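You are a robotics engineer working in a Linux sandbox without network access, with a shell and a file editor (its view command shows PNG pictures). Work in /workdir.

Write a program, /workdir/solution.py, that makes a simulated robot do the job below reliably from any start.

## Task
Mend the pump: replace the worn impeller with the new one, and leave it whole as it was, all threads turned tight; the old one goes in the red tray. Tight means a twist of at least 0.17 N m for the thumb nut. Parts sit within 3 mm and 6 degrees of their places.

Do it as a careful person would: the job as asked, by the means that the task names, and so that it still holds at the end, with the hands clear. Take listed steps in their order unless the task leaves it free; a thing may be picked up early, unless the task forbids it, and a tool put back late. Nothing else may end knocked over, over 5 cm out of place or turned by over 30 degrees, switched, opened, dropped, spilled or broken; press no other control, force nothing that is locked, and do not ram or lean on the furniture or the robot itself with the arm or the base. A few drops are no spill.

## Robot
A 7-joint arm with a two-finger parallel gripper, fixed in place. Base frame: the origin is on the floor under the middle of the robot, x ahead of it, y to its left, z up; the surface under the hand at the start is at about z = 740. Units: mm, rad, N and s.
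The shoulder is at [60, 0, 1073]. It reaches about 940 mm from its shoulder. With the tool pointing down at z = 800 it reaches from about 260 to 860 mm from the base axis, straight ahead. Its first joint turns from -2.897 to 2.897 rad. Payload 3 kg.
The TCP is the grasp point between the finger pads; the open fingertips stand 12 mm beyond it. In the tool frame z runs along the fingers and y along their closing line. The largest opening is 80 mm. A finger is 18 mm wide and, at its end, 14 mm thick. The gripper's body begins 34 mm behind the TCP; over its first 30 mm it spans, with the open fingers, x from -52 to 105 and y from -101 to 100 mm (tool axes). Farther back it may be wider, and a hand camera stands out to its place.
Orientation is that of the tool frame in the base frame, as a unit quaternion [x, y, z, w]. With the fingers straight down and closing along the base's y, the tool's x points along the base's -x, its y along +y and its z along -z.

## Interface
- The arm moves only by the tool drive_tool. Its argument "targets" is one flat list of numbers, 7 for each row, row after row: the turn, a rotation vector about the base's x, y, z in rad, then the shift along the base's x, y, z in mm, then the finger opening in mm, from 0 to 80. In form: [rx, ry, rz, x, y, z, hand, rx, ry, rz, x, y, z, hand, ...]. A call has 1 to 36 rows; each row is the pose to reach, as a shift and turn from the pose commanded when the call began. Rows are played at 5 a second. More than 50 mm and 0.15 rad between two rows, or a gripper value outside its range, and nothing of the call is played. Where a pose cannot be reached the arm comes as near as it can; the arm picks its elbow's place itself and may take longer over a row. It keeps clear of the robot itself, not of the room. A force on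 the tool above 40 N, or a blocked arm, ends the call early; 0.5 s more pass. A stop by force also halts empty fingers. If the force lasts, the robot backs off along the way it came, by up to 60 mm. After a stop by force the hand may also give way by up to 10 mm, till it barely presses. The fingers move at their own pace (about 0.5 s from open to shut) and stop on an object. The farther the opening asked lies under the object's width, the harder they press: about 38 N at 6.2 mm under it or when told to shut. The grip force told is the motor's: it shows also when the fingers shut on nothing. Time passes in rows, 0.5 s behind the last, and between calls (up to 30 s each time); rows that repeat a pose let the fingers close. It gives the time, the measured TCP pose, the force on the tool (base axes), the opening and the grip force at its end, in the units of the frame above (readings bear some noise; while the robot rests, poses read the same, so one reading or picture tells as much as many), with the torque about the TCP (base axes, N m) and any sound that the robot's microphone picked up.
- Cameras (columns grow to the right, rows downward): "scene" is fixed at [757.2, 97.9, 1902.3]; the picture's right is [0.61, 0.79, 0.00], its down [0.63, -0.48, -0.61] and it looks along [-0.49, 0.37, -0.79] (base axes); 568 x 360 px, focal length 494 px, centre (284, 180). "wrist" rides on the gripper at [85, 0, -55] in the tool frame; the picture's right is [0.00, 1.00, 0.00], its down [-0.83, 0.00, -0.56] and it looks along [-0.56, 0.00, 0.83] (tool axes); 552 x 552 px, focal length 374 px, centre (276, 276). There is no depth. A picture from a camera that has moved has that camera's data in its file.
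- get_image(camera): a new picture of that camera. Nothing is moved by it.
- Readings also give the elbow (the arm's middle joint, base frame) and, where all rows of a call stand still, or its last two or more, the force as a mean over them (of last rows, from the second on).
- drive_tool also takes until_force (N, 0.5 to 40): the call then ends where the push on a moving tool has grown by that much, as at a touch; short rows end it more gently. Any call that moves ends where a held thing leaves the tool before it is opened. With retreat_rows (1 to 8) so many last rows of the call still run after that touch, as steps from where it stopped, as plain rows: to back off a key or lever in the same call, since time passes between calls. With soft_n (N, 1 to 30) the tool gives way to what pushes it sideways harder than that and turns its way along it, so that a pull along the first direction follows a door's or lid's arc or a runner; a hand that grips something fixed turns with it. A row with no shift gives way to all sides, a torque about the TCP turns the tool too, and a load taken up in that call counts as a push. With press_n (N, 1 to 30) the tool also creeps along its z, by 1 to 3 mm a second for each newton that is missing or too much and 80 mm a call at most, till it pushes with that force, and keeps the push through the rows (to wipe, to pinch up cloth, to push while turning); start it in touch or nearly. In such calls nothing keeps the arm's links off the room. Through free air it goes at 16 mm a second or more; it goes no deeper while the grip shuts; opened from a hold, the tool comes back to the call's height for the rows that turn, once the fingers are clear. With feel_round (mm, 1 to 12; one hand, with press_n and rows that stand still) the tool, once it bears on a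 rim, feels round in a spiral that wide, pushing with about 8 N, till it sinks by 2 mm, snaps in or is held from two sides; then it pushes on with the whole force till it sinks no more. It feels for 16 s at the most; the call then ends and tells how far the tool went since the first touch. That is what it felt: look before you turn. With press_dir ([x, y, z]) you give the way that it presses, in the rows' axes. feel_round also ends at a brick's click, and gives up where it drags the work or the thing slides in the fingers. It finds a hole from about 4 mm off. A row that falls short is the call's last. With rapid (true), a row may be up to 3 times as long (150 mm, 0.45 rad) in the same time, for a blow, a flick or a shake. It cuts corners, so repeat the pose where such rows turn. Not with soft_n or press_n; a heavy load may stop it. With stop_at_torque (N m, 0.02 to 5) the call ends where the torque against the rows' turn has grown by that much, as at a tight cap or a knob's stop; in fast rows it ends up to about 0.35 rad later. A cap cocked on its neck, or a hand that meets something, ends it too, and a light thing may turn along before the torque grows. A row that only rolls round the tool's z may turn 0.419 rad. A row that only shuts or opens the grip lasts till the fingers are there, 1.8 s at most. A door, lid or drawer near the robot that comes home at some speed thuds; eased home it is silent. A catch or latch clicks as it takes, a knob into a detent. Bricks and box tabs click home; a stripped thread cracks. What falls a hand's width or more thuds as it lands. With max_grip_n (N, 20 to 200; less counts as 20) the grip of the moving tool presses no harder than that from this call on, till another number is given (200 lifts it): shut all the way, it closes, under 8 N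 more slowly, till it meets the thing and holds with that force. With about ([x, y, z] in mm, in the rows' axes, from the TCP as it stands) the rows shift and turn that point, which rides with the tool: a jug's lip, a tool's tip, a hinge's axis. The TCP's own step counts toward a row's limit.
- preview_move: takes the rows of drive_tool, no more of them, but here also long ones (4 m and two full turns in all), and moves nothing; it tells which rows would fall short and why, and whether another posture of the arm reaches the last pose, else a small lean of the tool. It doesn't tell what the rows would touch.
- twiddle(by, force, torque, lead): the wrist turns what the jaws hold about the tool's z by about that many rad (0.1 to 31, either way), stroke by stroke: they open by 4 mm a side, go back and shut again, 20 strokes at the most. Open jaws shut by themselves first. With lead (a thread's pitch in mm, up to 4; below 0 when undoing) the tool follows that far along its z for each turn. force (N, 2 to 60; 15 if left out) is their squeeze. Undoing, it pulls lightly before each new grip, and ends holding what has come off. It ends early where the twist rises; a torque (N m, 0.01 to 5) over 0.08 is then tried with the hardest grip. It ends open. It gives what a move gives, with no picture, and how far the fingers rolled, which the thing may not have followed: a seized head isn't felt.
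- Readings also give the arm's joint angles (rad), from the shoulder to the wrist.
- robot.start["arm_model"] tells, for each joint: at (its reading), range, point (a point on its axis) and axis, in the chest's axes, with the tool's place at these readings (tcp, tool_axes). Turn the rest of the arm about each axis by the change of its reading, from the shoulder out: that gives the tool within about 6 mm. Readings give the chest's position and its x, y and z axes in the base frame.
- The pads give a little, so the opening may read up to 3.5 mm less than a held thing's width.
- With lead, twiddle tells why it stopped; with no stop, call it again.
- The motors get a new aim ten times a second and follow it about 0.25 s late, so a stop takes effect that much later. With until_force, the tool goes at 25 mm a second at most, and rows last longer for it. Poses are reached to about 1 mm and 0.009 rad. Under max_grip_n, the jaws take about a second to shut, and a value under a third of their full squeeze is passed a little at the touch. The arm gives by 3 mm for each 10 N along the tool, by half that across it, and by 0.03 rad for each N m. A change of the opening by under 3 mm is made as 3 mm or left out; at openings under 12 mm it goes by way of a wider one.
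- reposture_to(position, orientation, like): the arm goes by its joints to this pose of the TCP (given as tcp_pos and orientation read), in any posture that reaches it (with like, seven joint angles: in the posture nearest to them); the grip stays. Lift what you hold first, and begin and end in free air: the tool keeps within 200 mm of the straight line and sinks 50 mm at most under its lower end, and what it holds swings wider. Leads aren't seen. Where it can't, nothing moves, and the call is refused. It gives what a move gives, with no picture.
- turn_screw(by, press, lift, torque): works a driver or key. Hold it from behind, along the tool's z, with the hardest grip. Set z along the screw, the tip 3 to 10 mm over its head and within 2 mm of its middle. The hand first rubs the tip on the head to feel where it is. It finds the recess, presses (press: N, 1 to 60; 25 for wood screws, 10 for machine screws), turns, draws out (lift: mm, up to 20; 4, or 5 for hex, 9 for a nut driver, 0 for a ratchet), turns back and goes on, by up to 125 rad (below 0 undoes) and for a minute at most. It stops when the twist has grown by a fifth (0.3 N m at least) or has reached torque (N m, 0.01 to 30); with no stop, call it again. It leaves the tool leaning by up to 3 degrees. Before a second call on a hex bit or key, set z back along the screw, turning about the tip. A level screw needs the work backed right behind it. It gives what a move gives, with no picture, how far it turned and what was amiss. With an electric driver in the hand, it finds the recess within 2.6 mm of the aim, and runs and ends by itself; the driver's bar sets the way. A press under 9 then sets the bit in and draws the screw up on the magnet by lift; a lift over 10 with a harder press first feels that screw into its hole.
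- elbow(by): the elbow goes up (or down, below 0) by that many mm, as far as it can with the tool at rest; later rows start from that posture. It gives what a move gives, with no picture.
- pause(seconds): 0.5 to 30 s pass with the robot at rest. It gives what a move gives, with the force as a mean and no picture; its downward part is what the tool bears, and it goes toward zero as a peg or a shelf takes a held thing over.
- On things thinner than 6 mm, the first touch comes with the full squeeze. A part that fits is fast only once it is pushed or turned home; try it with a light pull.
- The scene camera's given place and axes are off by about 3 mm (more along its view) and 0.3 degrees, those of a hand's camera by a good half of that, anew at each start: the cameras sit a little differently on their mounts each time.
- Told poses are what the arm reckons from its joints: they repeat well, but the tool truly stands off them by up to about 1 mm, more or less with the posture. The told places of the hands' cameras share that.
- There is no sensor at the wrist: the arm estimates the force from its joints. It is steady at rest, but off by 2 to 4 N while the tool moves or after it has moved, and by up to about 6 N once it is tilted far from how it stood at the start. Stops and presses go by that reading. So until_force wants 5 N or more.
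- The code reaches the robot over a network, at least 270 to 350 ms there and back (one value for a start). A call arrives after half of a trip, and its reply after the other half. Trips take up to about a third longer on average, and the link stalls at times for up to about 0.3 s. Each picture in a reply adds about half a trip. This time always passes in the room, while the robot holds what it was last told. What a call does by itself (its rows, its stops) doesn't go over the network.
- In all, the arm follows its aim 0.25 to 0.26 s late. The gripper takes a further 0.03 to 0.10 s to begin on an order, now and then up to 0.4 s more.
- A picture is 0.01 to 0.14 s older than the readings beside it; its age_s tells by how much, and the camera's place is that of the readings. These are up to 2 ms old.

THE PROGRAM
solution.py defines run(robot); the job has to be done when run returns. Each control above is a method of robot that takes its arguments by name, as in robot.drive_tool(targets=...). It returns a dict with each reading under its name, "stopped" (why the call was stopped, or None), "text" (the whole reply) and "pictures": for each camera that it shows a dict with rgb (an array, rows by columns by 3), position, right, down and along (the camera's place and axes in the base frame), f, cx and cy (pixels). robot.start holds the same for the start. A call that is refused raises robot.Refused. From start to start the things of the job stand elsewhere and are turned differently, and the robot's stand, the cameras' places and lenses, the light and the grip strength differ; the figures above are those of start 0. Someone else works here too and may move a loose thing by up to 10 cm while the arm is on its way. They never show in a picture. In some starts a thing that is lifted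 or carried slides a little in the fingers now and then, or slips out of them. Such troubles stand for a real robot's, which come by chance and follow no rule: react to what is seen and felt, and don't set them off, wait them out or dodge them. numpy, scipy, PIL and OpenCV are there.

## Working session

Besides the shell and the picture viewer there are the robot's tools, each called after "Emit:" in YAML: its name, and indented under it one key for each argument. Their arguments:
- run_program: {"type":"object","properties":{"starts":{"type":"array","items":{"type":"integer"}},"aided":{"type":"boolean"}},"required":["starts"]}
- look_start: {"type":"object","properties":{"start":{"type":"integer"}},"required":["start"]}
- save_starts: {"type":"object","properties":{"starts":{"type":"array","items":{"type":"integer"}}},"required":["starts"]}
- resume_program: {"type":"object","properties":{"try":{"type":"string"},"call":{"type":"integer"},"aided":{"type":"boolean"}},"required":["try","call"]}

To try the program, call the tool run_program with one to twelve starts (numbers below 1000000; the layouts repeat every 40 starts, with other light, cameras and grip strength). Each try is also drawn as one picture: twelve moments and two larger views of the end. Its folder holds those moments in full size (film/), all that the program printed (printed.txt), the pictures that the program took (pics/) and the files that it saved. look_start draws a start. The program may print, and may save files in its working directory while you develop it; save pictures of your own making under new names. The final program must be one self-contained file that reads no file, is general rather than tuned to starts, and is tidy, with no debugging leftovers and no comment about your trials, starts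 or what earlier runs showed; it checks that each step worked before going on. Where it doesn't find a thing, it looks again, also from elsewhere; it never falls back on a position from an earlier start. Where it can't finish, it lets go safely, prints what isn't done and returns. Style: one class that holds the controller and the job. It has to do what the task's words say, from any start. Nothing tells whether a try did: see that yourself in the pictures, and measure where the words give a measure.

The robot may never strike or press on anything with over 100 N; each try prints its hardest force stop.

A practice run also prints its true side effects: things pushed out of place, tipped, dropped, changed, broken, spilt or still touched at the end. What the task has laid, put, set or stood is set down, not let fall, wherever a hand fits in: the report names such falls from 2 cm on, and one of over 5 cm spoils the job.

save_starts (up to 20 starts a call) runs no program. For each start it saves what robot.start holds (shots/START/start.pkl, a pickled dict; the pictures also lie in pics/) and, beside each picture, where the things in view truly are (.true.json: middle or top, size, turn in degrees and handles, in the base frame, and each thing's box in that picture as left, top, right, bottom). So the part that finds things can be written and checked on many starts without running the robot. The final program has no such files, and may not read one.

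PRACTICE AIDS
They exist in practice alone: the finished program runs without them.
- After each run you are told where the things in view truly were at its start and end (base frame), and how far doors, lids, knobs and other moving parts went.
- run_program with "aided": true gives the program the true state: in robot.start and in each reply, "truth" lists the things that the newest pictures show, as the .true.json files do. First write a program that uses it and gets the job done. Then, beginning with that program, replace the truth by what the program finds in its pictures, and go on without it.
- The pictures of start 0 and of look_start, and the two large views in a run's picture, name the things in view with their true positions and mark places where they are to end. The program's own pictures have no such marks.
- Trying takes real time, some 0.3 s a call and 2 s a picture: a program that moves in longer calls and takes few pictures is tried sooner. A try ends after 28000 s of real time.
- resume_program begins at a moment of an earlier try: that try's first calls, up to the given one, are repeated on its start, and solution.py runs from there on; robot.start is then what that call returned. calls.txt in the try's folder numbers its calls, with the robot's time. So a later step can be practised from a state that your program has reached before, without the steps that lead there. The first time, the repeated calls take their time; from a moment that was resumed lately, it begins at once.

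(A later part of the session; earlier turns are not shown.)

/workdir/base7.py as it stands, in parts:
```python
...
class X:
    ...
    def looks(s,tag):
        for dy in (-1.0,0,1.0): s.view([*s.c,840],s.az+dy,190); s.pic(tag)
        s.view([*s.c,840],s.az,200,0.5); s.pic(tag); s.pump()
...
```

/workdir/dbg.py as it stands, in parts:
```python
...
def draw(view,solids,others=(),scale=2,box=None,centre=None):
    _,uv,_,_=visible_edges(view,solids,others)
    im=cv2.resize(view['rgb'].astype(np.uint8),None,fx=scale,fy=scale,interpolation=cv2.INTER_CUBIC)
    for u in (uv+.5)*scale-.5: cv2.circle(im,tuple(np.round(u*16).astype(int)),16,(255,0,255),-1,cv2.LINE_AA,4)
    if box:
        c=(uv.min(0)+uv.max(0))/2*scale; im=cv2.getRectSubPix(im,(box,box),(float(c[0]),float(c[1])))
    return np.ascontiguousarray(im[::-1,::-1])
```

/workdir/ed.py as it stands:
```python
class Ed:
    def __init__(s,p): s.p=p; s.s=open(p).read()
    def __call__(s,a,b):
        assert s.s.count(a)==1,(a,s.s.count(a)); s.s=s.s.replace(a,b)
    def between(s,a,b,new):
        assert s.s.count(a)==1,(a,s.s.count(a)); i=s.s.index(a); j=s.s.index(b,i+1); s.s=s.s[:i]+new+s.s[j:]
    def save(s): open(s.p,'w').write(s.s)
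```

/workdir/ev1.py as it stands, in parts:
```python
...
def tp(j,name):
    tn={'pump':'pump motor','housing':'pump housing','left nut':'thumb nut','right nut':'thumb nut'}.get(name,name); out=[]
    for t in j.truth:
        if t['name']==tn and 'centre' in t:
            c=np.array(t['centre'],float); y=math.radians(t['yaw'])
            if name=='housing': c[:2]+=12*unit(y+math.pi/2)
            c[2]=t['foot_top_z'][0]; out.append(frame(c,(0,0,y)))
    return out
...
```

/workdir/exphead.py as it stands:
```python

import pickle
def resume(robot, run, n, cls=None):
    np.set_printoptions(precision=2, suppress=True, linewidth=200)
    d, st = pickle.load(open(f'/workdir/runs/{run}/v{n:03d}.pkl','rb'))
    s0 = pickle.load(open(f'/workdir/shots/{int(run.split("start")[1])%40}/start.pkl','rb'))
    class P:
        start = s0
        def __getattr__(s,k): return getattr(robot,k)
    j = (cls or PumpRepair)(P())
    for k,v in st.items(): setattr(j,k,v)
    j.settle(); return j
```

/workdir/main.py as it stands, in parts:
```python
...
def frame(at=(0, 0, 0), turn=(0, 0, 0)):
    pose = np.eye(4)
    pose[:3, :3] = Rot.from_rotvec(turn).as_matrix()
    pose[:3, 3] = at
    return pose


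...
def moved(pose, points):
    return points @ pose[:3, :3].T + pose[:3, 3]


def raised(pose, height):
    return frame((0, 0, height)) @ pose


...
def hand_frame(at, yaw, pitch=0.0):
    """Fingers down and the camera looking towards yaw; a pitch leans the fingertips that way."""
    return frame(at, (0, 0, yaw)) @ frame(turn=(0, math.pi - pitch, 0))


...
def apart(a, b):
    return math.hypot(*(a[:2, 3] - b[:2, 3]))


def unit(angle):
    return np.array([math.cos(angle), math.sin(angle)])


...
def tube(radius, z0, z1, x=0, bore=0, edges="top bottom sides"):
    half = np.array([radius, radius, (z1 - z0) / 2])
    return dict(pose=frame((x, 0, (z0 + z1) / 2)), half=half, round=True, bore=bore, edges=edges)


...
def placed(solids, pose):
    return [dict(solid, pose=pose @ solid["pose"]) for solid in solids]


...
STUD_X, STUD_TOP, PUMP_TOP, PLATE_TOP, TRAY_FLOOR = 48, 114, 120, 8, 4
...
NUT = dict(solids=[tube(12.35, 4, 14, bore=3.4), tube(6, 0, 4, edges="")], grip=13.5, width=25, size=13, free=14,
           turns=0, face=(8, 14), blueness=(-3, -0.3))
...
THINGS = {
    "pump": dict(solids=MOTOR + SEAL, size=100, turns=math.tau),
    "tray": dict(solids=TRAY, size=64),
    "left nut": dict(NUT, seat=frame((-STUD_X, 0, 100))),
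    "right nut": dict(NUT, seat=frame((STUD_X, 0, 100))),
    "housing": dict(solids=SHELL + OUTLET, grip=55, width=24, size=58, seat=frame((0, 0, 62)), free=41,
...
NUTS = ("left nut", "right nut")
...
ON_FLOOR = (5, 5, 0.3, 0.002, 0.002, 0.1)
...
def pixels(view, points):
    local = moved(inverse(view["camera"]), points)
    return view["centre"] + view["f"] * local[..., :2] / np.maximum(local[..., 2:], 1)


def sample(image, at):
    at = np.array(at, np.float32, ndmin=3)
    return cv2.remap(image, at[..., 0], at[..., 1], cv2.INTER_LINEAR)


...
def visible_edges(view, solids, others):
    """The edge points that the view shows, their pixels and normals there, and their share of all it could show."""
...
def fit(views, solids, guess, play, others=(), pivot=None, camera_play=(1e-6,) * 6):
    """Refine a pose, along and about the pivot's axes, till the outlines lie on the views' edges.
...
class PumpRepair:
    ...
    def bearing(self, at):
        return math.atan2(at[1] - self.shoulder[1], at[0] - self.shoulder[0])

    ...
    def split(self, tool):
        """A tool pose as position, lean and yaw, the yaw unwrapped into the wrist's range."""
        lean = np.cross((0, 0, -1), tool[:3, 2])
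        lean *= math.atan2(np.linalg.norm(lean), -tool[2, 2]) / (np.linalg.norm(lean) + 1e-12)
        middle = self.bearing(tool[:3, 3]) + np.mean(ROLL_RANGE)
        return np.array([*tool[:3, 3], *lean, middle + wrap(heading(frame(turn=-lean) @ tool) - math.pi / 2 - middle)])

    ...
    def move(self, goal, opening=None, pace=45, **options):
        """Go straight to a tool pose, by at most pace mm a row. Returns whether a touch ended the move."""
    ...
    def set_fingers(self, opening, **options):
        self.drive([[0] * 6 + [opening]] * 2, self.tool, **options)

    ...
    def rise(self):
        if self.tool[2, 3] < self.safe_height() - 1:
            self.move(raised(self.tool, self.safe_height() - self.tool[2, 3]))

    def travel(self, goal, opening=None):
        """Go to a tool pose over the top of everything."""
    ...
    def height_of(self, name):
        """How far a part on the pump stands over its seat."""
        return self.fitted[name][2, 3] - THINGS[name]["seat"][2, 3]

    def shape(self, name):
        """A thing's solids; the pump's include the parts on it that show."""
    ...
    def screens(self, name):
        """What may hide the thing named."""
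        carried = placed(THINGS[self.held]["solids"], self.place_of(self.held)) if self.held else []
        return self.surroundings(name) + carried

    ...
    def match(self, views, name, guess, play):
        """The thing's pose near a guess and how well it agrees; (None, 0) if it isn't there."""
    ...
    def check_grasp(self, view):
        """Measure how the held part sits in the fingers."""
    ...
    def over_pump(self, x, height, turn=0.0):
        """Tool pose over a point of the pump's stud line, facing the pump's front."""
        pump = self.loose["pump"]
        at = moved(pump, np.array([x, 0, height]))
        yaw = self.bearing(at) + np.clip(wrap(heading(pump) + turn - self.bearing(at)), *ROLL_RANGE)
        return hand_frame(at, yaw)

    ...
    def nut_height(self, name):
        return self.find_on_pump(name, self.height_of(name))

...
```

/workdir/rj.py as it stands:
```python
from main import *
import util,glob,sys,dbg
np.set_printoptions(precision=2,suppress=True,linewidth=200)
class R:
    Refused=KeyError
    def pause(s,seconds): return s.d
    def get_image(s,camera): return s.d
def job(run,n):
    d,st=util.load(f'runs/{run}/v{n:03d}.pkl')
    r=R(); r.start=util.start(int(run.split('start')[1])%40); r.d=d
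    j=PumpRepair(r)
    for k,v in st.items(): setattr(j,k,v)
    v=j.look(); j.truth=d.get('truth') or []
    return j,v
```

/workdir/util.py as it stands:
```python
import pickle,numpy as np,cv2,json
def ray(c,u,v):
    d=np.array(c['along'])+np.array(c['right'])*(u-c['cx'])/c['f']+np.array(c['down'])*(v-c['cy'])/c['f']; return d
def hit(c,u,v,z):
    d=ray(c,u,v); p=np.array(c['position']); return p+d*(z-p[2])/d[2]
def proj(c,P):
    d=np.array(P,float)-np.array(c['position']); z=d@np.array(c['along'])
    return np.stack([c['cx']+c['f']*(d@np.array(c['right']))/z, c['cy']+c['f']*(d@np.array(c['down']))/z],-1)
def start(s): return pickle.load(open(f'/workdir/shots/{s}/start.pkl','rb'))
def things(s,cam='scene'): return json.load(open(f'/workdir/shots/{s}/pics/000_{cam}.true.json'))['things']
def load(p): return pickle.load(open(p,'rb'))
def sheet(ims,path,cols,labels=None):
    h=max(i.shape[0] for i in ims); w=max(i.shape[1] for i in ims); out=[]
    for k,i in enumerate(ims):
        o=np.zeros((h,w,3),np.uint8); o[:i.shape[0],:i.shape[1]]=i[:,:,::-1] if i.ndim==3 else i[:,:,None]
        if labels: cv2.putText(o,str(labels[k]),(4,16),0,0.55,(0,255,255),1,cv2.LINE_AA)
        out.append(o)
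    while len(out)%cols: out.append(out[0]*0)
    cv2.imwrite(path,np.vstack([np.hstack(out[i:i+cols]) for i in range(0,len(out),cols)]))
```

```bash
cd /workdir; python - <<'EOF'
from rj import *
j,v=job('025_start11',18)
for t in j.truth: print(t)
EOF
cat > ev2.py <<'EOF'
from ev1 import *
def one(f):
    run=f.split('/')[1]; n=int(f[-7:-4])
    d,st=util.load(f)
    if st['held'] not in NUTS: return
    j,v=job(run,n)
    if apart(j.tool,j.loose['pump'])>70 or j.tool[2,3]>j.board+200: return
    T=tp(j,'pump')
    if not T: return
    T=T[0]
    e=T[2,3]-j.board; j.board+=e; j.loose['pump']=raised(j.loose['pump'],e); v['camera']=raised(v['camera'],e)
    rig,s2=j.match([v],'pump',j.loose['pump'],ON_FLOOR)
    if rig is None: return
    try: j.check_grasp(v)
    except RuntimeError: return
    p=j.tool@j.grasp; c=[x for x in tp(j,j.held) if apart(x,p)<5]
    if not c: return
    S=THINGS[j.held]['seat'][:3,3]
    Rt=j.tool[:3,:3].T
    return run,n,j.held,e,Rt@(moved(rig,S)-moved(T,S)),Rt@(p-c[0])[:3,3],j.grasp[:3,3]
if __name__=='__main__':
    fs=sorted(glob.glob('runs/025_*/v*.pkl'))
    with mp.Pool(os.cpu_count()) as p: R=[x for x in p.map(one,fs,8) if x]
    for x in R: print(x[0],x[1],x[2],round(x[3],1),'stud',x[4],'nut',x[5],'diff',(x[4]-x[5]),'grasp',x[6])
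    D=np.array([x[4]-x[5] for x in R]); print(D.mean(0),D.std(0))
EOF
OMP_NUM_THREADS=1 timeout 560 python ev2.py
```

```text
{'name': 'pump motor', 'centre': [132.0, 669.0, 806.0], 'size': [160.0, 110.0, 114.0], 'yaw': -7.0, 'tilt': 0, 'foot_top_z': [749.0, 863.0]}
{'name': 'pump seal', 'centre': [132.0, 669.0, 808.0], 'size': [56.0, 56.0, 6.0], 'yaw': -7.0, 'tilt': 0, 'foot_top_z': [805.0, 811.0]}
{'name': 'new impeller', 'centre': [272.0, 579.0, 761.0], 'size': [36.0, 36.0, 25.0], 'yaw': 131.0, 'tilt': 0, 'foot_top_z': [749.0, 774.0]}
{'name': 'pump housing', 'centre': [130.0, 657.0, 839.0], 'size': [112.0, 80.0, 56.0], 'yaw': -7.0, 'tilt': 0, 'foot_top_z': [811.0, 867.0]}
{'name': 'thumb nut', 'centre': [-30.0, 721.0, 756.0], 'size': [25.0, 25.0, 14.0], 'yaw': -135.0, 'tilt': 0, 'foot_top_z': [749.0, 763.0]}
{'name': 'thumb nut', 'centre': [179.0, 663.0, 875.0], 'size': [25.0, 25.0, 14.0], 'yaw': -160.0, 'tilt': 1, 'foot_top_z': [868.0, 882.0]}
{'name': 'worn impeller', 'centre': [132.0, 669.0, 829.0], 'size': [36.0, 36.0, 25.0], 'yaw': -7.0, 'tilt': 0, 'foot_top_z': [817.0, 842.0]}
{'name': 'red tray', 'top': [367.0, 657.0, 753.0], 'size': [90.0, 70.0], 'yaw': -90.0}
{'name': 'drain pump board', 'centre': [97.0, 715.0, 744.0], 'size': [800.0, 410.0, 9.0], 'yaw': 0.0, 'tilt': 0, 'foot_top_z': [740.0, 749.0]}
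{'name': 'tray', 'centre': [367.0, 657.0, 760.0], 'size': [100.0, 80.0, 22.0], 'yaw': 0.0, 'tilt': 0, 'foot_top_z': [749.0, 771.0]}
{'name': 'drain pump leaflet', 'centre': [70.0, 1027.0, 873.0], 'size': [420.0, 193.0, 265.0], 'yaw': 0.0, 'tilt': 0, 'foot_top_z': [740.0, 1005.0]}
025_start1 12 left nut -0.2 stud [ 0.62 -0.94 -0.49] nut [-0.11 -0.68 -0.36] diff [ 0.73 -0.26 -0.13] grasp [ 0.53 -1.03 13.75]
025_start1 18 right nut -0.2 stud [ 0.59 -0.02 -0.38] nut [-0.02 -0.88 -0.06] diff [ 0.61  0.85 -0.32] grasp [ 0.03 -0.55 13.64]
025_start1 48 left nut -0.2 stud [ 0.26 -1.12 -0.16] nut [-0.76 -1.5  -0.39] diff [1.02 0.38 0.23] grasp [-1.29 -0.78 13.82]
025_start1 55 right nut -0.2 stud [-0.17  0.53 -0.29] nut [-1.31  0.47  0.44] diff [ 1.14  0.06 -0.73] grasp [-0.7   0.34 14.34]
025_start11 12 left nut 3.1 stud [-0.64  0.31 -0.39] nut [-1.09  0.52  0.19] diff [ 0.45 -0.21 -0.58] grasp [-0.47  0.48 10.79]
025_start11 18 right nut 3.1 stud [ 0.1   0.55 -0.45] nut [-2.16  0.16  0.88] diff [ 2.27  0.39 -1.33] grasp [-1.82 -0.01 11.88]
025_start11 45 left nut 3.1 stud [-0.51  0.64  0.5 ] nut [-1.86  0.96  0.32] diff [ 1.35 -0.32  0.18] grasp [-1.65  0.51 12.61]
025_start11 54 right nut 3.1 stud [-1.44 -1.3   0.4 ] nut [-1.56 -0.29 -0.04] diff [ 0.13 -1.01  0.44] grasp [ 0.02 -0.76 12.34]
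025_start11 55 right nut 3.1 stud [-1.38 -1.15  0.7 ] nut [-1.42 -1.22 -0.02] diff [0.04 0.07 0.72] grasp [-0.33 -0.73 12.37]
025_start11 56 right nut 3.1 stud [-1.27 -1.31  0.79] nut [-1.12 -1.25 -0.49] diff [-0.15 -0.06  1.28] grasp [-0.04 -0.81 12.4 ]
025_start11 57 right nut 3.1 stud [-1.27 -1.37  0.9 ] nut [-0.96 -1.44 -0.36] diff [-0.31  0.07  1.26] grasp [-0.05 -0.63 12.63]
025_start11 58 right nut 3.1 stud [-1.4  -1.52  0.88] nut [-1.48 -0.95 -0.28] diff [ 0.07 -0.58  1.16] grasp [-0.58 -0.74 12.41]
025_start11 59 right nut 3.1 stud [-1.24 -1.2   0.98] nut [-1.91 -0.37 -0.06] diff [ 0.67 -0.83  1.04] grasp [-0.27 -0.45 12.54]
025_start12 12 left nut -0.8 stud [-0.47 -0.04 -0.28] nut [-0.9  -0.22 -0.52] diff [0.43 0.18 0.24] grasp [-0.23  0.41 13.78]
025_start12 18 right nut -0.8 stud [ 0.43 -0.03 -0.16] nut [-0.34  0.64 -0.23] diff [ 0.78 -0.66  0.07] grasp [ 0.    0.68 14.47]
025_start12 43 left nut -0.8 stud [-0.73  0.33  0.11] nut [ 0.27 -0.23  0.27] diff [-1.    0.56 -0.15] grasp [-0.11  0.44 15.37]
025_start12 44 left nut -0.8 stud [-0.55  0.88  0.32] nut [-0.18  0.02 -0.  ] diff [-0.37  0.87  0.32] grasp [-0.4   0.8  15.79]
025_start12 51 right nut -0.8 stud [0.42 0.26 0.64] nut [-0.01  0.35 -0.07] diff [ 0.43 -0.09  0.71] grasp [-0.87  0.72 15.54]
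025_start13 14 left nut -0.9 stud [-0.02 -0.35 -0.43] nut [-1.12  0.    0.21] diff [ 1.11 -0.35 -0.64] grasp [-0.3  -0.01 14.51]
025_start13 20 right nut -0.9 stud [-0.81  0.3   0.01] nut [-1.56  0.43  0.71] diff [ 0.75 -0.13 -0.7 ] grasp [-1.04  0.46 15.01]
025_start13 45 left nut -0.9 stud [-0.31  0.12  0.28] nut [-0.86 -0.86  0.65] diff [ 0.55  0.98 -0.37] grasp [-0.35 -0.56 13.85]
025_start13 52 right nut -0.9 stud [-0.76 -0.69  0.06] nut [-0.65 -0.64  0.47] diff [-0.1  -0.05 -0.41] grasp [-0.11 -0.46 15.67]
025_start2 12 left nut 1.7 stud [-0.35 -0.1  -0.36] nut [-0.29  0.11  0.79] diff [-0.06 -0.21 -1.15] grasp [-0.05 -0.11 11.69]
025_start2 18 right nut 1.7 stud [ 0.62  0.26 -0.03] nut [-0.01 -0.93  0.97] diff [ 0.63  1.2  -1.01] grasp [-0.84 -0.52 12.78]
025_start2 43 left nut 1.7 stud [-0.07 -0.25 -0.18] nut [ 0.24 -0.24  0.36] diff [-0.31 -0.01 -0.54] grasp [-0.9  -0.4  12.96]
025_start2 50 right nut 1.7 stud [-1.31  0.93 -0.37] nut [-2.    1.05  0.37] diff [ 0.69 -0.12 -0.74] grasp [-1.57  0.56 12.67]
025_start22 12 left nut 0.4 stud [-0.45  0.33 -0.39] nut [-0.79 -0.14 -0.22] diff [ 0.33  0.47 -0.18] grasp [-0.12  0.62 13.29]
025_start22 18 right nut 0.4 stud [ 0.03 -0.23  0.01] nut [-0.96 -0.39  0.14] diff [ 0.98  0.16 -0.12] grasp [-0.34  0.47 13.64]
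025_start22 45 left nut 0.4 stud [-0.46  0.18  0.15] nut [-0.65 -0.18 -0.09] diff [0.19 0.35 0.24] grasp [-1.29  0.33 13.92]
025_start22 56 right nut 0.4 stud [0.76 0.43 0.24] nut [ 0.71 -0.42  3.78] diff [ 0.05  0.85 -3.54] grasp [ 3.27  0.32 16.32]
025_start22 63 right nut 0.4 stud [0.61 0.61 0.09] nut [-0.51 -0.53  3.83] diff [ 1.12  1.13 -3.75] grasp [-0.38  0.43 13.73]
025_start22 64 right nut 0.4 stud [0.31 0.2  0.32] nut [-0.26 -0.31  3.8 ] diff [ 0.56  0.51 -3.48] grasp [-0.47  0.36 13.8 ]
025_start22 71 right nut 0.4 stud [0.57 0.55 0.14] nut [0.05 0.13 4.09] diff [ 0.51  0.42 -3.94] grasp [-0.42  0.3  13.49]
025_start22 72 right nut 0.4 stud [0.29 0.52 0.26] nut [-0.58  0.32  3.55] diff [ 0.87  0.2  -3.3 ] grasp [-0.56  0.41 13.45]
025_start22 73 right nut 0.4 stud [0.34 0.57 0.11] nut [-0.73  0.17  4.03] diff [ 1.08  0.4  -3.92] grasp [-0.87  0.28 13.33]
025_start22 80 right nut 0.4 stud [-0.05  0.8   0.31] nut [-0.86  0.13  3.97] diff [ 0.81  0.67 -3.66] grasp [-1.37  0.7  13.47]
025_start22 81 right nut 0.4 stud [0.22 0.15 0.43] nut [-0.12  0.44  4.32] diff [ 0.34 -0.29 -3.89] grasp [-1.28  0.21 13.42]
025_start4 12 left nut -0.6 stud [-1.5   0.4  -0.09] nut [-2.12 -0.72  0.47] diff [ 0.62  1.12 -0.56] grasp [-0.33  0.2  14.66]
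025_start4 18 right nut -0.6 stud [-1.09 -0.25 -0.37] nut [-1.76 -0.61 -0.46] diff [0.67 0.35 0.09] grasp [-0.04 -0.08 14.85]
025_start4 43 left nut -0.6 stud [ 1.3  -0.52 -0.08] nut [ 0.92 -0.51 -0.03] diff [ 0.38 -0.01 -0.05] grasp [ 0.24 -0.78 14.78]
025_start4 50 right nut -0.6 stud [ 0.03 -0.64 -0.31] nut [ 0.49 -0.21 -0.03] diff [-0.45 -0.43 -0.28] grasp [ 0.03 -0.69 14.28]
025_start4 51 right nut -0.6 stud [ 0.3  -0.57 -0.24] nut [-0.   -0.3  -0.23] diff [ 0.3  -0.27 -0.01] grasp [ 0.32 -0.51 14.48]
025_start4 52 right nut -0.6 stud [ 0.37 -0.63 -0.04] nut [ 1.04  0.07 -0.55] diff [-0.67 -0.7   0.52] grasp [ 0.1  -0.4  14.27]
025_start4 53 right nut -0.6 stud [ 0.21 -0.52 -0.05] nut [ 0.35 -0.54 -0.22] diff [-0.14  0.03  0.17] grasp [ 0.25 -0.59 14.48]
025_start4 54 right nut -0.6 stud [ 0.45 -0.72 -0.07] nut [ 0.5  -0.61 -0.11] diff [-0.05 -0.11  0.03] grasp [ 0.34 -0.51 14.2 ]
025_start4 55 right nut -0.6 stud [ 0.31 -0.74 -0.14] nut [ 0.07 -0.33 -0.87] diff [ 0.24 -0.41  0.73] grasp [ 0.07 -0.44 14.24]
025_start5 12 left nut -0.9 stud [ 0.79 -0.64 -0.38] nut [ 0.13 -0.62  0.07] diff [ 0.66 -0.03 -0.45] grasp [-0.23 -0.22 14.47]
025_start5 18 right nut -0.9 stud [ 0.96 -0.5  -0.12] nut [-0.16 -0.3   0.52] diff [ 1.13 -0.2  -0.64] grasp [-1.13 -0.47 15.13]
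025_start5 47 left nut -0.9 stud [0.11 1.18 0.39] nut [-0.91  0.88 -0.43] diff [1.02 0.29 0.82] grasp [-0.24  0.47 18.76]
025_start5 54 right nut -0.9 stud [-0.28  0.68  0.63] nut [-0.01  0.64  0.01] diff [-0.27  0.03  0.62] grasp [-0.66  0.73 14.61]
025_start6 12 left nut -2.2 stud [ 0.09  1.02 -0.28] nut [-0.86  0.97  0.4 ] diff [ 0.95  0.05 -0.68] grasp [-0.55  0.18 15.5 ]
025_start6 18 right nut -2.2 stud [ 0.49  0.83 -0.07] nut [-0.15  0.26  0.22] diff [ 0.64  0.57 -0.3 ] grasp [ 0.18  0.36 15.92]
025_start6 44 left nut -2.2 stud [-1.06 -2.78  0.2 ] nut [-1.84 -1.08 -0.13] diff [ 0.78 -1.7   0.33] grasp [-1.34 -0.21 16.27]
025_start6 51 right nut -2.2 stud [ 0.87  1.7  -0.18] nut [-0.28  0.44  0.06] diff [ 1.15  1.26 -0.24] grasp [ 0.17 -0.08 15.86]
025_start6 52 right nut -2.2 stud [ 1.12  1.9  -0.07] nut [-0.23  0.57  0.44] diff [ 1.35  1.32 -0.51] grasp [ 0.07 -0.23 16.15]
025_start7 12 left nut 0.3 stud [-1.09 -0.08 -0.74] nut [-1.34 -0.62  0.13] diff [ 0.26  0.54 -0.87] grasp [ 0.09 -0.35 13.33]
025_start7 18 right nut 0.3 stud [-0.05  0.51 -0.11] nut [-1.    0.14 -0.11] diff [0.96 0.36 0.01] grasp [-0.94 -0.27 12.88]
025_start7 43 left nut 0.3 stud [-0.71  0.46 -0.15] nut [-1.48 -0.34 -0.09] diff [ 0.77  0.8  -0.06] grasp [-1.9  -0.66 13.31]
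025_start7 50 right nut 0.3 stud [ 0.21 -0.27 -0.09] nut [-0.42 -0.46  0.54] diff [ 0.64  0.18 -0.64] grasp [-1.97  0.18 14.78]
025_start8 12 left nut 0.3 stud [-0.19  0.35  0.03] nut [-1.33  0.75  0.73] diff [ 1.14 -0.4  -0.7 ] grasp [-0.88  0.35 13.23]
025_start8 18 right nut 0.3 stud [0.27 0.9  0.25] nut [-0.79  0.54  0.22] diff [1.06 0.36 0.03] grasp [-0.54  0.19 13.32]
025_start8 43 left nut 0.3 stud [-0.18  0.45  0.7 ] nut [-0.87  0.89  0.51] diff [ 0.69 -0.44  0.19] grasp [-1.84  0.38 14.52]
025_start8 55 right nut 0.3 stud [-1.43  0.28  0.33] nut [-0.28  0.57  2.38] diff [-1.15 -0.29 -2.05] grasp [ 0.3  0.5 14.9]
025_start8 62 right nut 0.3 stud [0.32 0.36 0.64] nut [-0.63  0.2   3.81] diff [ 0.95  0.16 -3.17] grasp [-0.71  0.54 13.11]
025_start8 63 right nut 0.3 stud [0.14 0.46 0.73] nut [-0.05  0.64  4.25] diff [ 0.2  -0.18 -3.52] grasp [-0.88  0.25 13.05]
025_start8 70 right nut 0.3 stud [0.03 0.54 0.55] nut [-0.37  0.56  3.85] diff [ 0.4  -0.02 -3.3 ] grasp [-0.36  0.4  12.85]
025_start8 71 right nut 0.3 stud [0.14 0.52 0.61] nut [-0.86  0.96  3.96] diff [ 1.01 -0.44 -3.35] grasp [-0.6   0.69 12.96]
025_start8 72 right nut 0.3 stud [0.34 0.47 0.86] nut [-0.04  0.86  3.78] diff [ 0.38 -0.39 -2.92] grasp [-0.42  0.29 13.2 ]
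025_start9 12 left nut 3.4 stud [-0.31 -0.5  -0.16] nut [-1.63 -0.58  1.15] diff [ 1.33  0.08 -1.31] grasp [-0.59 -0.11 10.46]
025_start9 18 right nut 3.4 stud [ 0.12  0.08 -0.01] nut [-0.89 -0.29  0.65] diff [ 1.01  0.36 -0.66] grasp [-0.88 -0.02 10.06]
[ 0.52  0.11 -0.76] [0.58 0.55 1.45]
```

```bash
cd /workdir; python - <<'EOF'
from rj import *
ims=[]
for run,n in (('025_start11',18),('025_start7',18),('025_start8',18),('025_start8',62),('025_start22',63),('025_start1',55)):
    j,v=job(run,n); j.check_grasp(v)
    s=placed(NUT['solids'],j.tool@j.grasp)
    _,uv,_,_=visible_edges(v,s,())
    ims.append(dbg.draw(v,s,(),4,520))
util.sheet(ims,'tmp/a.png',3,[str(i) for i in range(6)])
EOF
```

```text
(no output)
```

View /workdir/tmp/a.png

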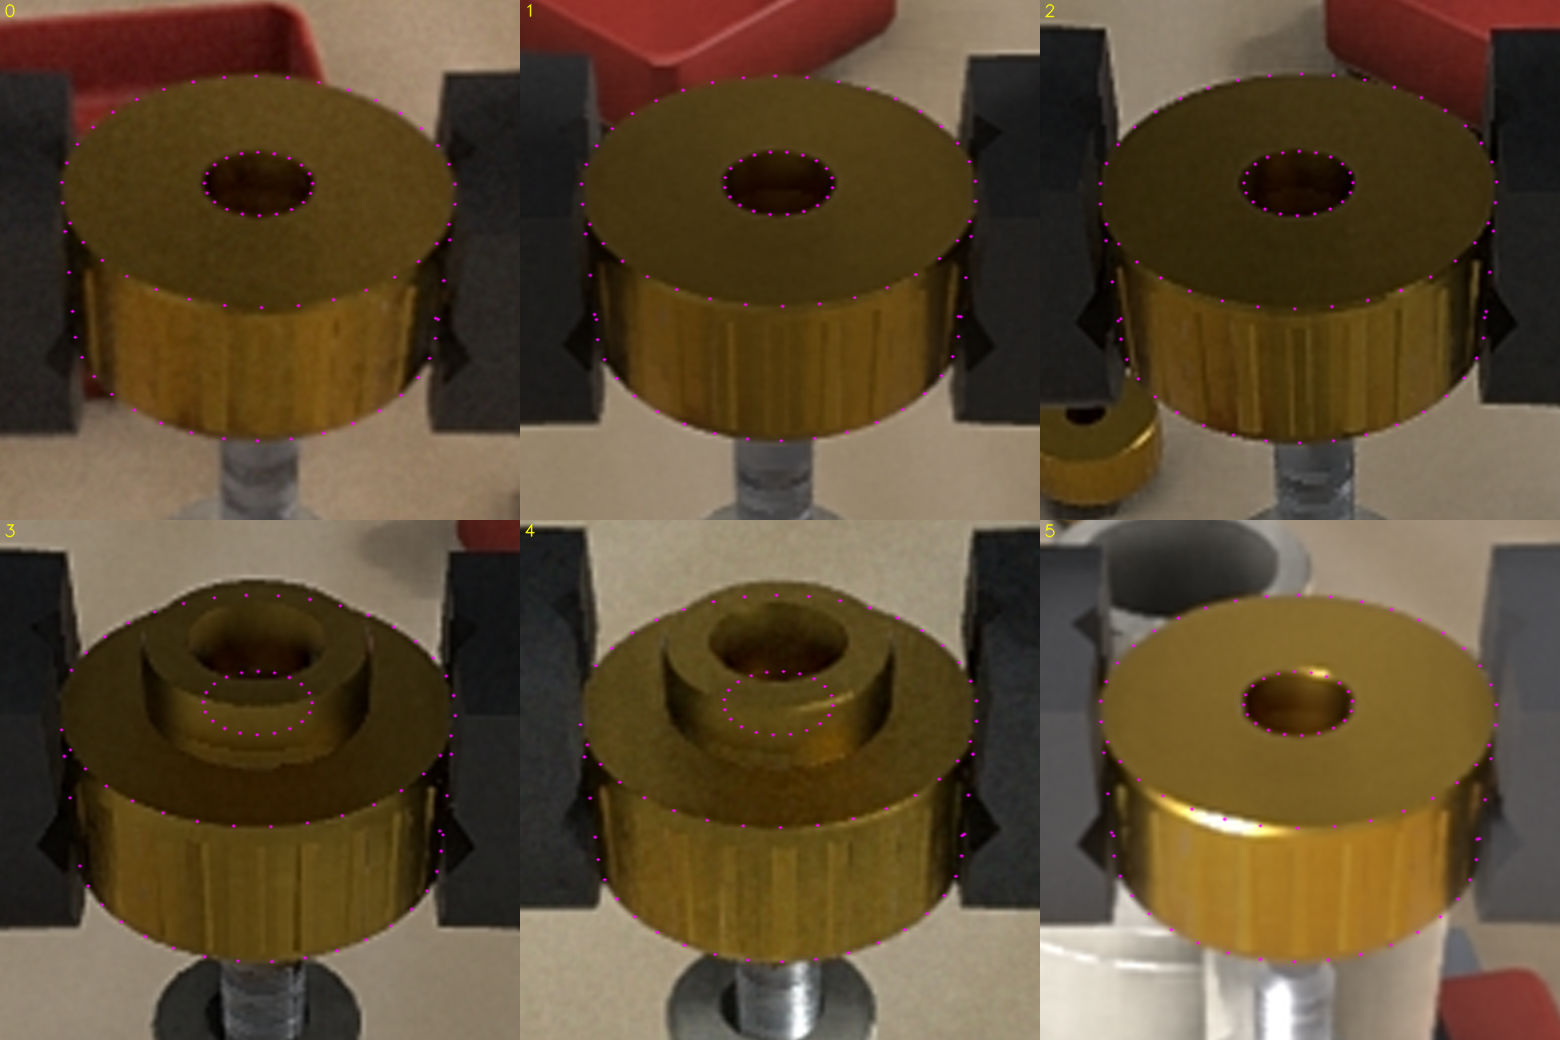

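```bash
cd /workdir; cat > ev3.py <<'EOF'
from ev1 import *
import main
def one(f):
    run=f.split('/')[1]; n=int(f[-7:-4])
    d,st=util.load(f)
    if st['held'] not in NUTS: return
    j,v=job(run,n)
    if apart(j.tool,j.loose['pump'])>70 or j.tool[2,3]>j.board+200: return
    T=tp(j,'pump')
    if not T: return
    T=T[0]
    e=T[2,3]-j.board; j.board+=e; j.loose['pump']=raised(j.loose['pump'],e); v['camera']=raised(v['camera'],e)
    full=fit([v],j.shape('pump'),j.loose['pump'],ON_FLOOR,j.screens('pump'))[0]
    rig,s2=j.match([v],'pump',j.loose['pump'],ON_FLOOR)
    if rig is None: return
    out=[]; g=j.grasp
    for rad in (12.35,12.25,12.15):
        THINGS[j.held]['solids']=[tube(rad,4,14,bore=3.4),tube(7,0,4,edges="")]; j.grasp=g
        try: j.check_grasp(v)
        except RuntimeError: return
        p=j.tool@j.grasp; c=[x for x in tp(j,j.held) if apart(x,p)<5 and abs(x[2,3]-p[2,3])<2]
        if not c: return
        S=THINGS[j.held]['seat'][:3,3]; Rt=j.tool[:3,:3].T
        out.append([Rt@(moved(q,S)-moved(T,S))-Rt@(p-c[0])[:3,3] for q in (full,rig)])
    return out
if __name__=='__main__':
    fs=sorted(glob.glob('runs/025_*/v*.pkl'))
    with mp.Pool(os.cpu_count()) as p: R=np.array([x for x in p.map(one,fs,8) if x])
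    print(R.shape); print(R.mean(0)); print(R.std(0))
EOF
OMP_NUM_THREADS=1 timeout 560 python ev3.py
```

```text
(56, 3, 2, 3)
[[[ 0.58  0.14 -0.03]
  [ 0.52  0.08 -0.1 ]]

 [[ 0.13  0.13  0.29]
  [ 0.06  0.07  0.22]]

 [[-0.31  0.12  0.59]
  [-0.37  0.07  0.52]]]
[[[0.54 0.55 0.64]
  [0.59 0.57 0.62]]

 [[0.51 0.55 0.63]
  [0.55 0.57 0.6 ]]

 [[0.51 0.55 0.62]
  [0.55 0.57 0.6 ]]]
```

```bash
cd /workdir; cp main_025.py main.py; cat > p1.py <<'EOF'
from ed import Ed
r=Ed('main.py')
r('''            for part, pose in self.fitted.items():
                if "impeller" not in part or "housing" not in self.fitted:
                    solids += placed(THINGS[part]["solids"], pose)
''','''            for part in self.fitted:
                if "impeller" not in part or "housing" not in self.fitted:
                    solids += placed(THINGS[part]["solids"], raised(THINGS[part]["seat"], self.height_of(part)))
''')
r('STUD_X, STUD_TOP, PUMP_TOP, PLATE_TOP, TRAY_FLOOR = 48, 114, 120, 8, 4','STUD_X, NECK_TOP, PLATE_TOP, TRAY_FLOOR = 48, 118, 8, 4')
r('self.board + PUMP_TOP + 10 + hanging','self.board + NECK_TOP + 12 + hanging')
r('''        self.wood = np.median(sample(views[0]["hue"], pixels(views[0], moved(pump, ring)))[0], axis=0)
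''','''        self.wood = np.median(sample(views[0]["hue"], pixels(views[0], moved(pump, ring)))[0], axis=0)
        error = self.feel_neck()
        self.mount = self.mount @ frame(error * views[-1]["camera"][2, :3])
        self.board, self.loose["pump"] = self.board + error, raised(self.loose["pump"], error)

    def feel_neck(self):
        """How much higher the pump's neck is to the touch than it looks."""
        seen = self.over_pump(0, NECK_TOP + FINGERTIP)
        self.travel(raised(seen, 9), 12)
        if not self.move(raised(seen, -7), pace=2, until_force=5):
            raise RuntimeError("the pump isn't felt where it shows")
        error = self.tool[2, 3] - seen[2, 3]
        self.move(raised(seen, 30))
        self.set_fingers(80)
        return error
''')
r('''BOARD_GUESS = 749.0
''','''BOARD_GUESS = 749.0
FINGERTIP = 12
''')
r('''        if not self.held:
            self.set_fingers(max(self.opening, min(self.reading["width"] + 12, 80)))
''','''        if not self.held:
            self.set_fingers(min(self.reading["width"] + 12 * (self.reading["finger_force"] > 3), 80))
''')
r('self.nut_height(name) > 1.5 or','self.nut_height(name) > 2.5 or')
r.save()
EOF
python p1.py; grep -n "STUD_TOP\|PUMP_TOP" main.py
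cat > exp4.py <<'EOF'
def run(robot):
    j = resume(robot, '025_start8', 50)
    j.held=None; j.set_fingers(45); j.rise()
    b=j.bearing(j.tool[:3,3])
    first=True
    for rad in (480,600,700,760):
        at=j.shoulder[:2]+rad*unit(b)
        print('radius',rad)
        for roll in np.arange(-1.8,3.5,0.4):
            line=''
            for pitch in (-1.1,-1.0,-0.87,-0.65,-0.45,0,0.45,0.55):
                goal=hand_frame((*at,j.board+18),b+roll,pitch)
                top=raised(goal,150)
                start, change = j.split(j.tool), j.split(top) - j.split(j.tool)
                way=[frame(s[:3], s[3:6]) @ hand_frame((0, 0, 0), s[6]) for s in start + change * np.linspace(0.1,1,10)[:,None]]+[raised(goal,h) for h in (100,50,0)]
                rows=[[*Rot.from_matrix(p[:3,:3]@j.tool[:3,:3].T).as_rotvec(),*(p-j.tool)[:3,3],45] for p in way]
                try: r=robot.preview_move(targets=[float(v) for row in rows for v in row]); t=r['text']
                except robot.Refused as e: t='REF '+str(e)
                if first or (rad==600 and abs(roll+1.8)<.01 and pitch==-1.1): print({k:v for k,v in r.items() if k not in('pictures',)}); first=False
                line+=' '+('R' if t.startswith('REF') else 'x' if 'short' in t and 'none' not in t.lower() and 'no row' not in t.lower() else '.')
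            print(f'{roll:5.1f}',line)
        print(t)
EOF
cat main.py exphead.py exp4.py > solution.py
```

```text
(no output)
```

Emit:
resume_program:
  try: "025_start8"
  call: 260
  aided: true

```text
start 8: the program ran to its end; ended at 721 s after 451 calls; force stops 0; side effects: none; picture: runs/029_start8/film.png
truly, at the start (base frame, mm): pump motor middle [73.0, 626.0, 806.0], turned -6.0 degrees; pump seal middle [73.0, 626.0, 808.0], turned -6.0 degrees; new impeller middle [203.0, 563.0, 761.0], turned -175.0 degrees; pump housing middle [72.0, 614.0, 839.0], turned -6.0 degrees; thumb nut middle [25.0, 631.0, 856.0], turned -6.0 degrees; thumb nut middle [121.0, 621.0, 856.0], turned -6.0 degrees; red tray top [371.0, 540.0, 753.0], turned 133.0 degrees; tray middle [371.0, 540.0, 760.0], turned -137.0 degrees; drain pump board middle [182.0, 693.0, 744.0], turned -4.0 degrees
truly, at the end (base frame, mm): pump motor middle [73.0, 626.0, 806.0], turned -5.0 degrees; pump seal middle [73.0, 626.0, 808.0], turned -5.0 degrees; pump housing middle [72.0, 615.0, 839.0], turned -5.0 degrees; thumb nut middle [25.0, 631.0, 857.0], turned 105.0 degrees; thumb nut middle [-64.0, 664.0, 756.0], turned 110.0 degrees; drain pump board middle [182.0, 693.0, 744.0], turned -4.0 degrees; drain pump leaflet middle [70.0, 1027.0, 873.0], turned 0.0 degrees
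[160.0, 110.0, 114.0], 'yaw': -5.0, 'tilt': 0, 'foot_top_z': [749.0, 863.0]}, {'name': 'pump seal', 'centre': [73.0, 626.0, 808.0], 'size': [56.0, 56.0, 6.0], 'yaw': -5.0, 'tilt': 0, 'foot_top_z': [805.0, 811.0]}, {'name': 'pump housing', 'centre': [72.0, 615.0, 839.0], 'size': [112.0, 80.0, 56.0], 'yaw': -5.0, 'tilt': 0, 'foot_top_z': [811.0, 867.0]}, {'name': 'thumb nut', 'centre': [25.0, 631.0, 857.0], 'size': [25.0, 25.0, 14.0], 'yaw': 105.0, 'tilt': 0, 'foot_top_z': [850.0, 864.0]}, {'name': 'thumb nut', 'centre': [-64.0, 664.0, 756.0], 'size': [25.0, 25.0, 14.0], 'yaw': 110.0, 'tilt': 180, 'foot_top_z': [749.0, 763.0]}, {'name': 'drain pump board', 'centre': [182.0, 693.0, 744.0], 'size': [800.0, 410.0, 9.0], 'yaw': -4.0, 'tilt': 0, 'foot_top_z': [740.0, 749.0]}, {'name': 'drain pump leaflet', 'centre': [70.0, 1027.0, 873.0], 'size': [420.0, 193.0, 265.0], 'yaw': 0.0, 'tilt': 0, 'foot_top_z': [740.0, 1005.0]}]}
 -1.8  . . . . . . x x
 -1.4  . . . . . . . x
 -1.0  . . . . . . . .
 -0.6  x . . . . . . .
 -0.2  x x . . . . . .
  0.2  x x . . . . . .
  0.6  x . . . . . . .
  1.0  . . . . . . . .
  1.4  . . . . . . . .
  1.8  x x x x x x x x
  2.2  x x x x x x x x
  2.6  x x x x x x x x
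  3.0  x x x x x x x x
  3.4  x x x x x x x x
would fall short: row 7, 8, 9, 10, 11, 12, 13 (row 7: the arm would meet the robot's body; short by 5.0 mm and 2.304 rad; another posture of the arm reaches the last pose)
radius 700
 -1.8  . . . . . . . x
 -1.4  . . . . . . . .
 -1.0  x x x . . . . .
 -0.6  x x x x . . . .
 -0.2  x x x x . . . .
  0.2  x x x x . . . .
  0.6  x x x x . . . .
  1.0  x x x . . . . .
  1.4  . . . . . . . .
  1.8  x x x x x x x x
  2.2  x x x x x x x x
  2.6  x x x x x x x x
  3.0  x x x x x x x x
  3.4  x x x x x x x x
would fall short: row 7, 8, 9, 10, 11, 12, 13 (row 7: the arm would meet the robot's body; short by 1.0 mm and 2.251 rad; no clear posture reaches the last pose from here; it does with the tool turned by [0.471, 0.227, 0.0] rad about the base axes)
radius 760
 -1.8  . . . . . . . .
 -1.4  x x x . . . . .
 -1.0  x x x x x . . .
 -0.6  x x x x x . . .
 -0.2  x x x x x . . .
  0.2  x x x x x . . .
  0.6  x x x x x . . .
  1.0  x x x x x . . .
  1.4  x x x . . . . .
  1.8  x x x x x x x x
  2.2  x x x x x x x x
  2.6  x x x x x x x x
  3.0  x x x x x x x x
  3.4  x x x x x x x x
would fall short: row 6, 7, 8, 9, 10, 11, 12, 13 (row 6: the arm is stretched; short by 5.0 mm and 0.332 rad; no clear posture reaches the last pose from here)
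```

```bash
cd /workdir; python - <<'EOF'
from ed import Ed
r=Ed('exp4.py')
r("    first=True\n","    first=False; j.travel(hand_frame((*(j.shoulder[:2]+600*unit(b)),j.board+170),b+0.8))\n")
r("if first or (rad==600 and abs(roll+1.8)<.01 and pitch==-1.1): print({k:v for k,v in r.items() if k not in('pictures',)}); first=False","if 'robot' in t or 'joint' in t: why.add(t[:140])")
r("        print('radius',rad)\n","        print('radius',rad); why=set()\n")
r("        print(t)\n","        print(*list(why)[:2],sep='\\n')\n")
r("(480,600,700,760)","(480,540,600,660,720)")
r.save()
EOF
cat main.py exphead.py exp4.py > solution.py
```

```text
(no output)
```

Emit:
resume_program:
  try: "025_start8"
  call: 260

```text
start 8: the program ran to its end; ended at 765 s after 564 calls; force stops 0; side effects: none; picture: runs/030_start8/film.png
truly, at the start (base frame, mm): pump motor middle [73.0, 626.0, 806.0], turned -6.0 degrees; pump seal middle [73.0, 626.0, 808.0], turned -6.0 degrees; new impeller middle [203.0, 563.0, 761.0], turned -175.0 degrees; pump housing middle [72.0, 614.0, 839.0], turned -6.0 degrees; thumb nut middle [25.0, 631.0, 856.0], turned -6.0 degrees; thumb nut middle [121.0, 621.0, 856.0], turned -6.0 degrees; red tray top [371.0, 540.0, 753.0], turned 133.0 degrees; tray middle [371.0, 540.0, 760.0], turned -137.0 degrees; drain pump board middle [182.0, 693.0, 744.0], turned -4.0 degrees
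truly, at the end (base frame, mm): pump motor middle [73.0, 626.0, 806.0], turned -5.0 degrees; pump seal middle [73.0, 626.0, 808.0], turned -5.0 degrees; pump housing middle [72.0, 615.0, 839.0], turned -5.0 degrees; thumb nut middle [25.0, 631.0, 857.0], turned 105.0 degrees; thumb nut middle [-64.0, 664.0, 756.0], turned 110.0 degrees; worn impeller middle [370.0, 541.0, 765.0], turned 64.0 degrees; red tray top [371.0, 540.0, 753.0], turned 133.0 degrees; drain pump board middle [182.0, 693.0, 744.0], turned -4.0 degrees
x x . . . . . .
  3.4  x x . . . . . .
would fall short: row 13 (row 13: joint 2, 5 at its end (1 is at the shoulder); short by 31.0 mm and 0.017 rad; another posture of the arm r
would fall short: row 10, 11, 12, 13 (row 10: joint 1, 7 at its end (1 is at the shoulder); short by 5.0 mm and 0.105 rad; another posture o
radius 540
 -1.8  . . . . . . x x
 -1.4  . . . . . . x x
 -1.0  . . . . . . . .
 -0.6  . . . . . . . .
 -0.2  . . . . . . . .
  0.2  . . . . . . . .
  0.6  . . . . . . . .
  1.0  . . . . . . . .
  1.4  . . . . . . . .
  1.8  . . . . . . . .
  2.2  . . . . . . . .
  2.6  . . . . . . . .
  3.0  x x . . . . . .
  3.4  x x . . . . . .
would fall short: row 12, 13 (row 12: joint 2, 5 at its end (1 is at the shoulder); short by 23.0 mm and 0.0 rad; another posture of the arm
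would fall short: row 13 (row 13: joint 5 at its end (1 is at the shoulder); short by 33.0 mm and 0.0 rad; no clear posture reaches the last
radius 600
 -1.8  . . . . . . x x
 -1.4  . . . . . . . x
 -1.0  . . . . . . . .
 -0.6  x . . . . . . .
 -0.2  x x . . . . . .
  0.2  x x . . . . . .
  0.6  x . . . . . . .
  1.0  . . . . . . . .
  1.4  . . . . . . . .
  1.8  . . . . . . . .
  2.2  . . . . . . . .
  2.6  . . . . . . . .
  3.0  x . . . . . . .
  3.4  x . . . . . . .
would fall short: row 10, 11, 12, 13 (row 10: the arm would meet the robot's body; short by 0.0 mm and 0.105 rad; another posture of the arm
would fall short: row 12, 13 (row 12: the arm would meet the robot's body; short by 33.0 mm and 0.0 rad; no clear posture reaches the last p
radius 660
 -1.8  . . . . . . x x
 -1.4  . . . . . . . .
 -1.0  x . . . . . . .
 -0.6  x x x . . . . .
 -0.2  x x x . . . . .
  0.2  x x x . . . . .
  0.6  x x x . . . . .
  1.0  x . . . . . . .
  1.4  . . . . . . . .
  1.8  . . . . . . . .
  2.2  . . . . . . . .
  2.6  . . . . . . . .
  3.0  x . . . . . . .
  3.4  x . . . . . . .
would fall short: row 13 (row 13: joint 5 at its end (1 is at the shoulder); short by 31.0 mm and 0.0 rad; no clear posture reaches the last
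would fall short: row 10, 11, 12, 13 (row 10: the arm would meet the robot's body; short by 1.0 mm and 0.07 rad; no clear posture reaches th
radius 720
 -1.8  . . . . . . . .
 -1.4  . . . . . . . .
 -1.0  x x x . . . . .
 -0.6  x x x x . . . .
 -0.2  x x x x x . . .
  0.2  x x x x x . . .
  0.6  x x x x . . . .
  1.0  x x x . . . . .
  1.4  . . . . . . . .
  1.8  . . . . . . . .
  2.2  . . . . . . . .
  2.6  . . . . . . x x
  3.0  . . . . . . x x
  3.4  . . . . . . x x
```

```bash
cd /workdir; head -52 runs/030_start8/printed.txt
```

```text
radius 480
 -1.8  . . . . . . x x
 -1.4  . . . . . . x x
 -1.0  . . . . . . . .
 -0.6  . . . . . . . .
 -0.2  . . . . . . . .
  0.2  . . . . . . . .
  0.6  . . . . . . . .
  1.0  . . . . . . . .
  1.4  . . . . . . . .
  1.8  . . . . . . . .
  2.2  . . . . . . . .
  2.6  . . . . . . . .
  3.0  x x . . . . . .
  3.4  x x . . . . . .
would fall short: row 13 (row 13: joint 2, 5 at its end (1 is at the shoulder); short by 31.0 mm and 0.017 rad; another posture of the arm r
would fall short: row 10, 11, 12, 13 (row 10: joint 1, 7 at its end (1 is at the shoulder); short by 5.0 mm and 0.105 rad; another posture o
radius 540
 -1.8  . . . . . . x x
 -1.4  . . . . . . x x
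 -1.0  . . . . . . . .
 -0.6  . . . . . . . .
 -0.2  . . . . . . . .
  0.2  . . . . . . . .
  0.6  . . . . . . . .
  1.0  . . . . . . . .
  1.4  . . . . . . . .
  1.8  . . . . . . . .
  2.2  . . . . . . . .
  2.6  . . . . . . . .
  3.0  x x . . . . . .
  3.4  x x . . . . . .
would fall short: row 12, 13 (row 12: joint 2, 5 at its end (1 is at the shoulder); short by 23.0 mm and 0.0 rad; another posture of the arm
would fall short: row 13 (row 13: joint 5 at its end (1 is at the shoulder); short by 33.0 mm and 0.0 rad; no clear posture reaches the last
radius 600
 -1.8  . . . . . . x x
 -1.4  . . . . . . . x
 -1.0  . . . . . . . .
 -0.6  x . . . . . . .
 -0.2  x x . . . . . .
  0.2  x x . . . . . .
  0.6  x . . . . . . .
  1.0  . . . . . . . .
  1.4  . . . . . . . .
  1.8  . . . . . . . .
  2.2  . . . . . . . .
  2.6  . . . . . . . .
  3.0  x . . . . . . .
  3.4  x . . . . . . .
would fall short: row 10, 11, 12, 13 (row 10: the arm would meet the robot's body; short by 0.0 mm and 0.105 rad; another posture of the arm
would fall short: row 12, 13 (row 12: the arm would meet the robot's body; short by 33.0 mm and 0.0 rad; no clear posture reaches the last p
radius 660
```

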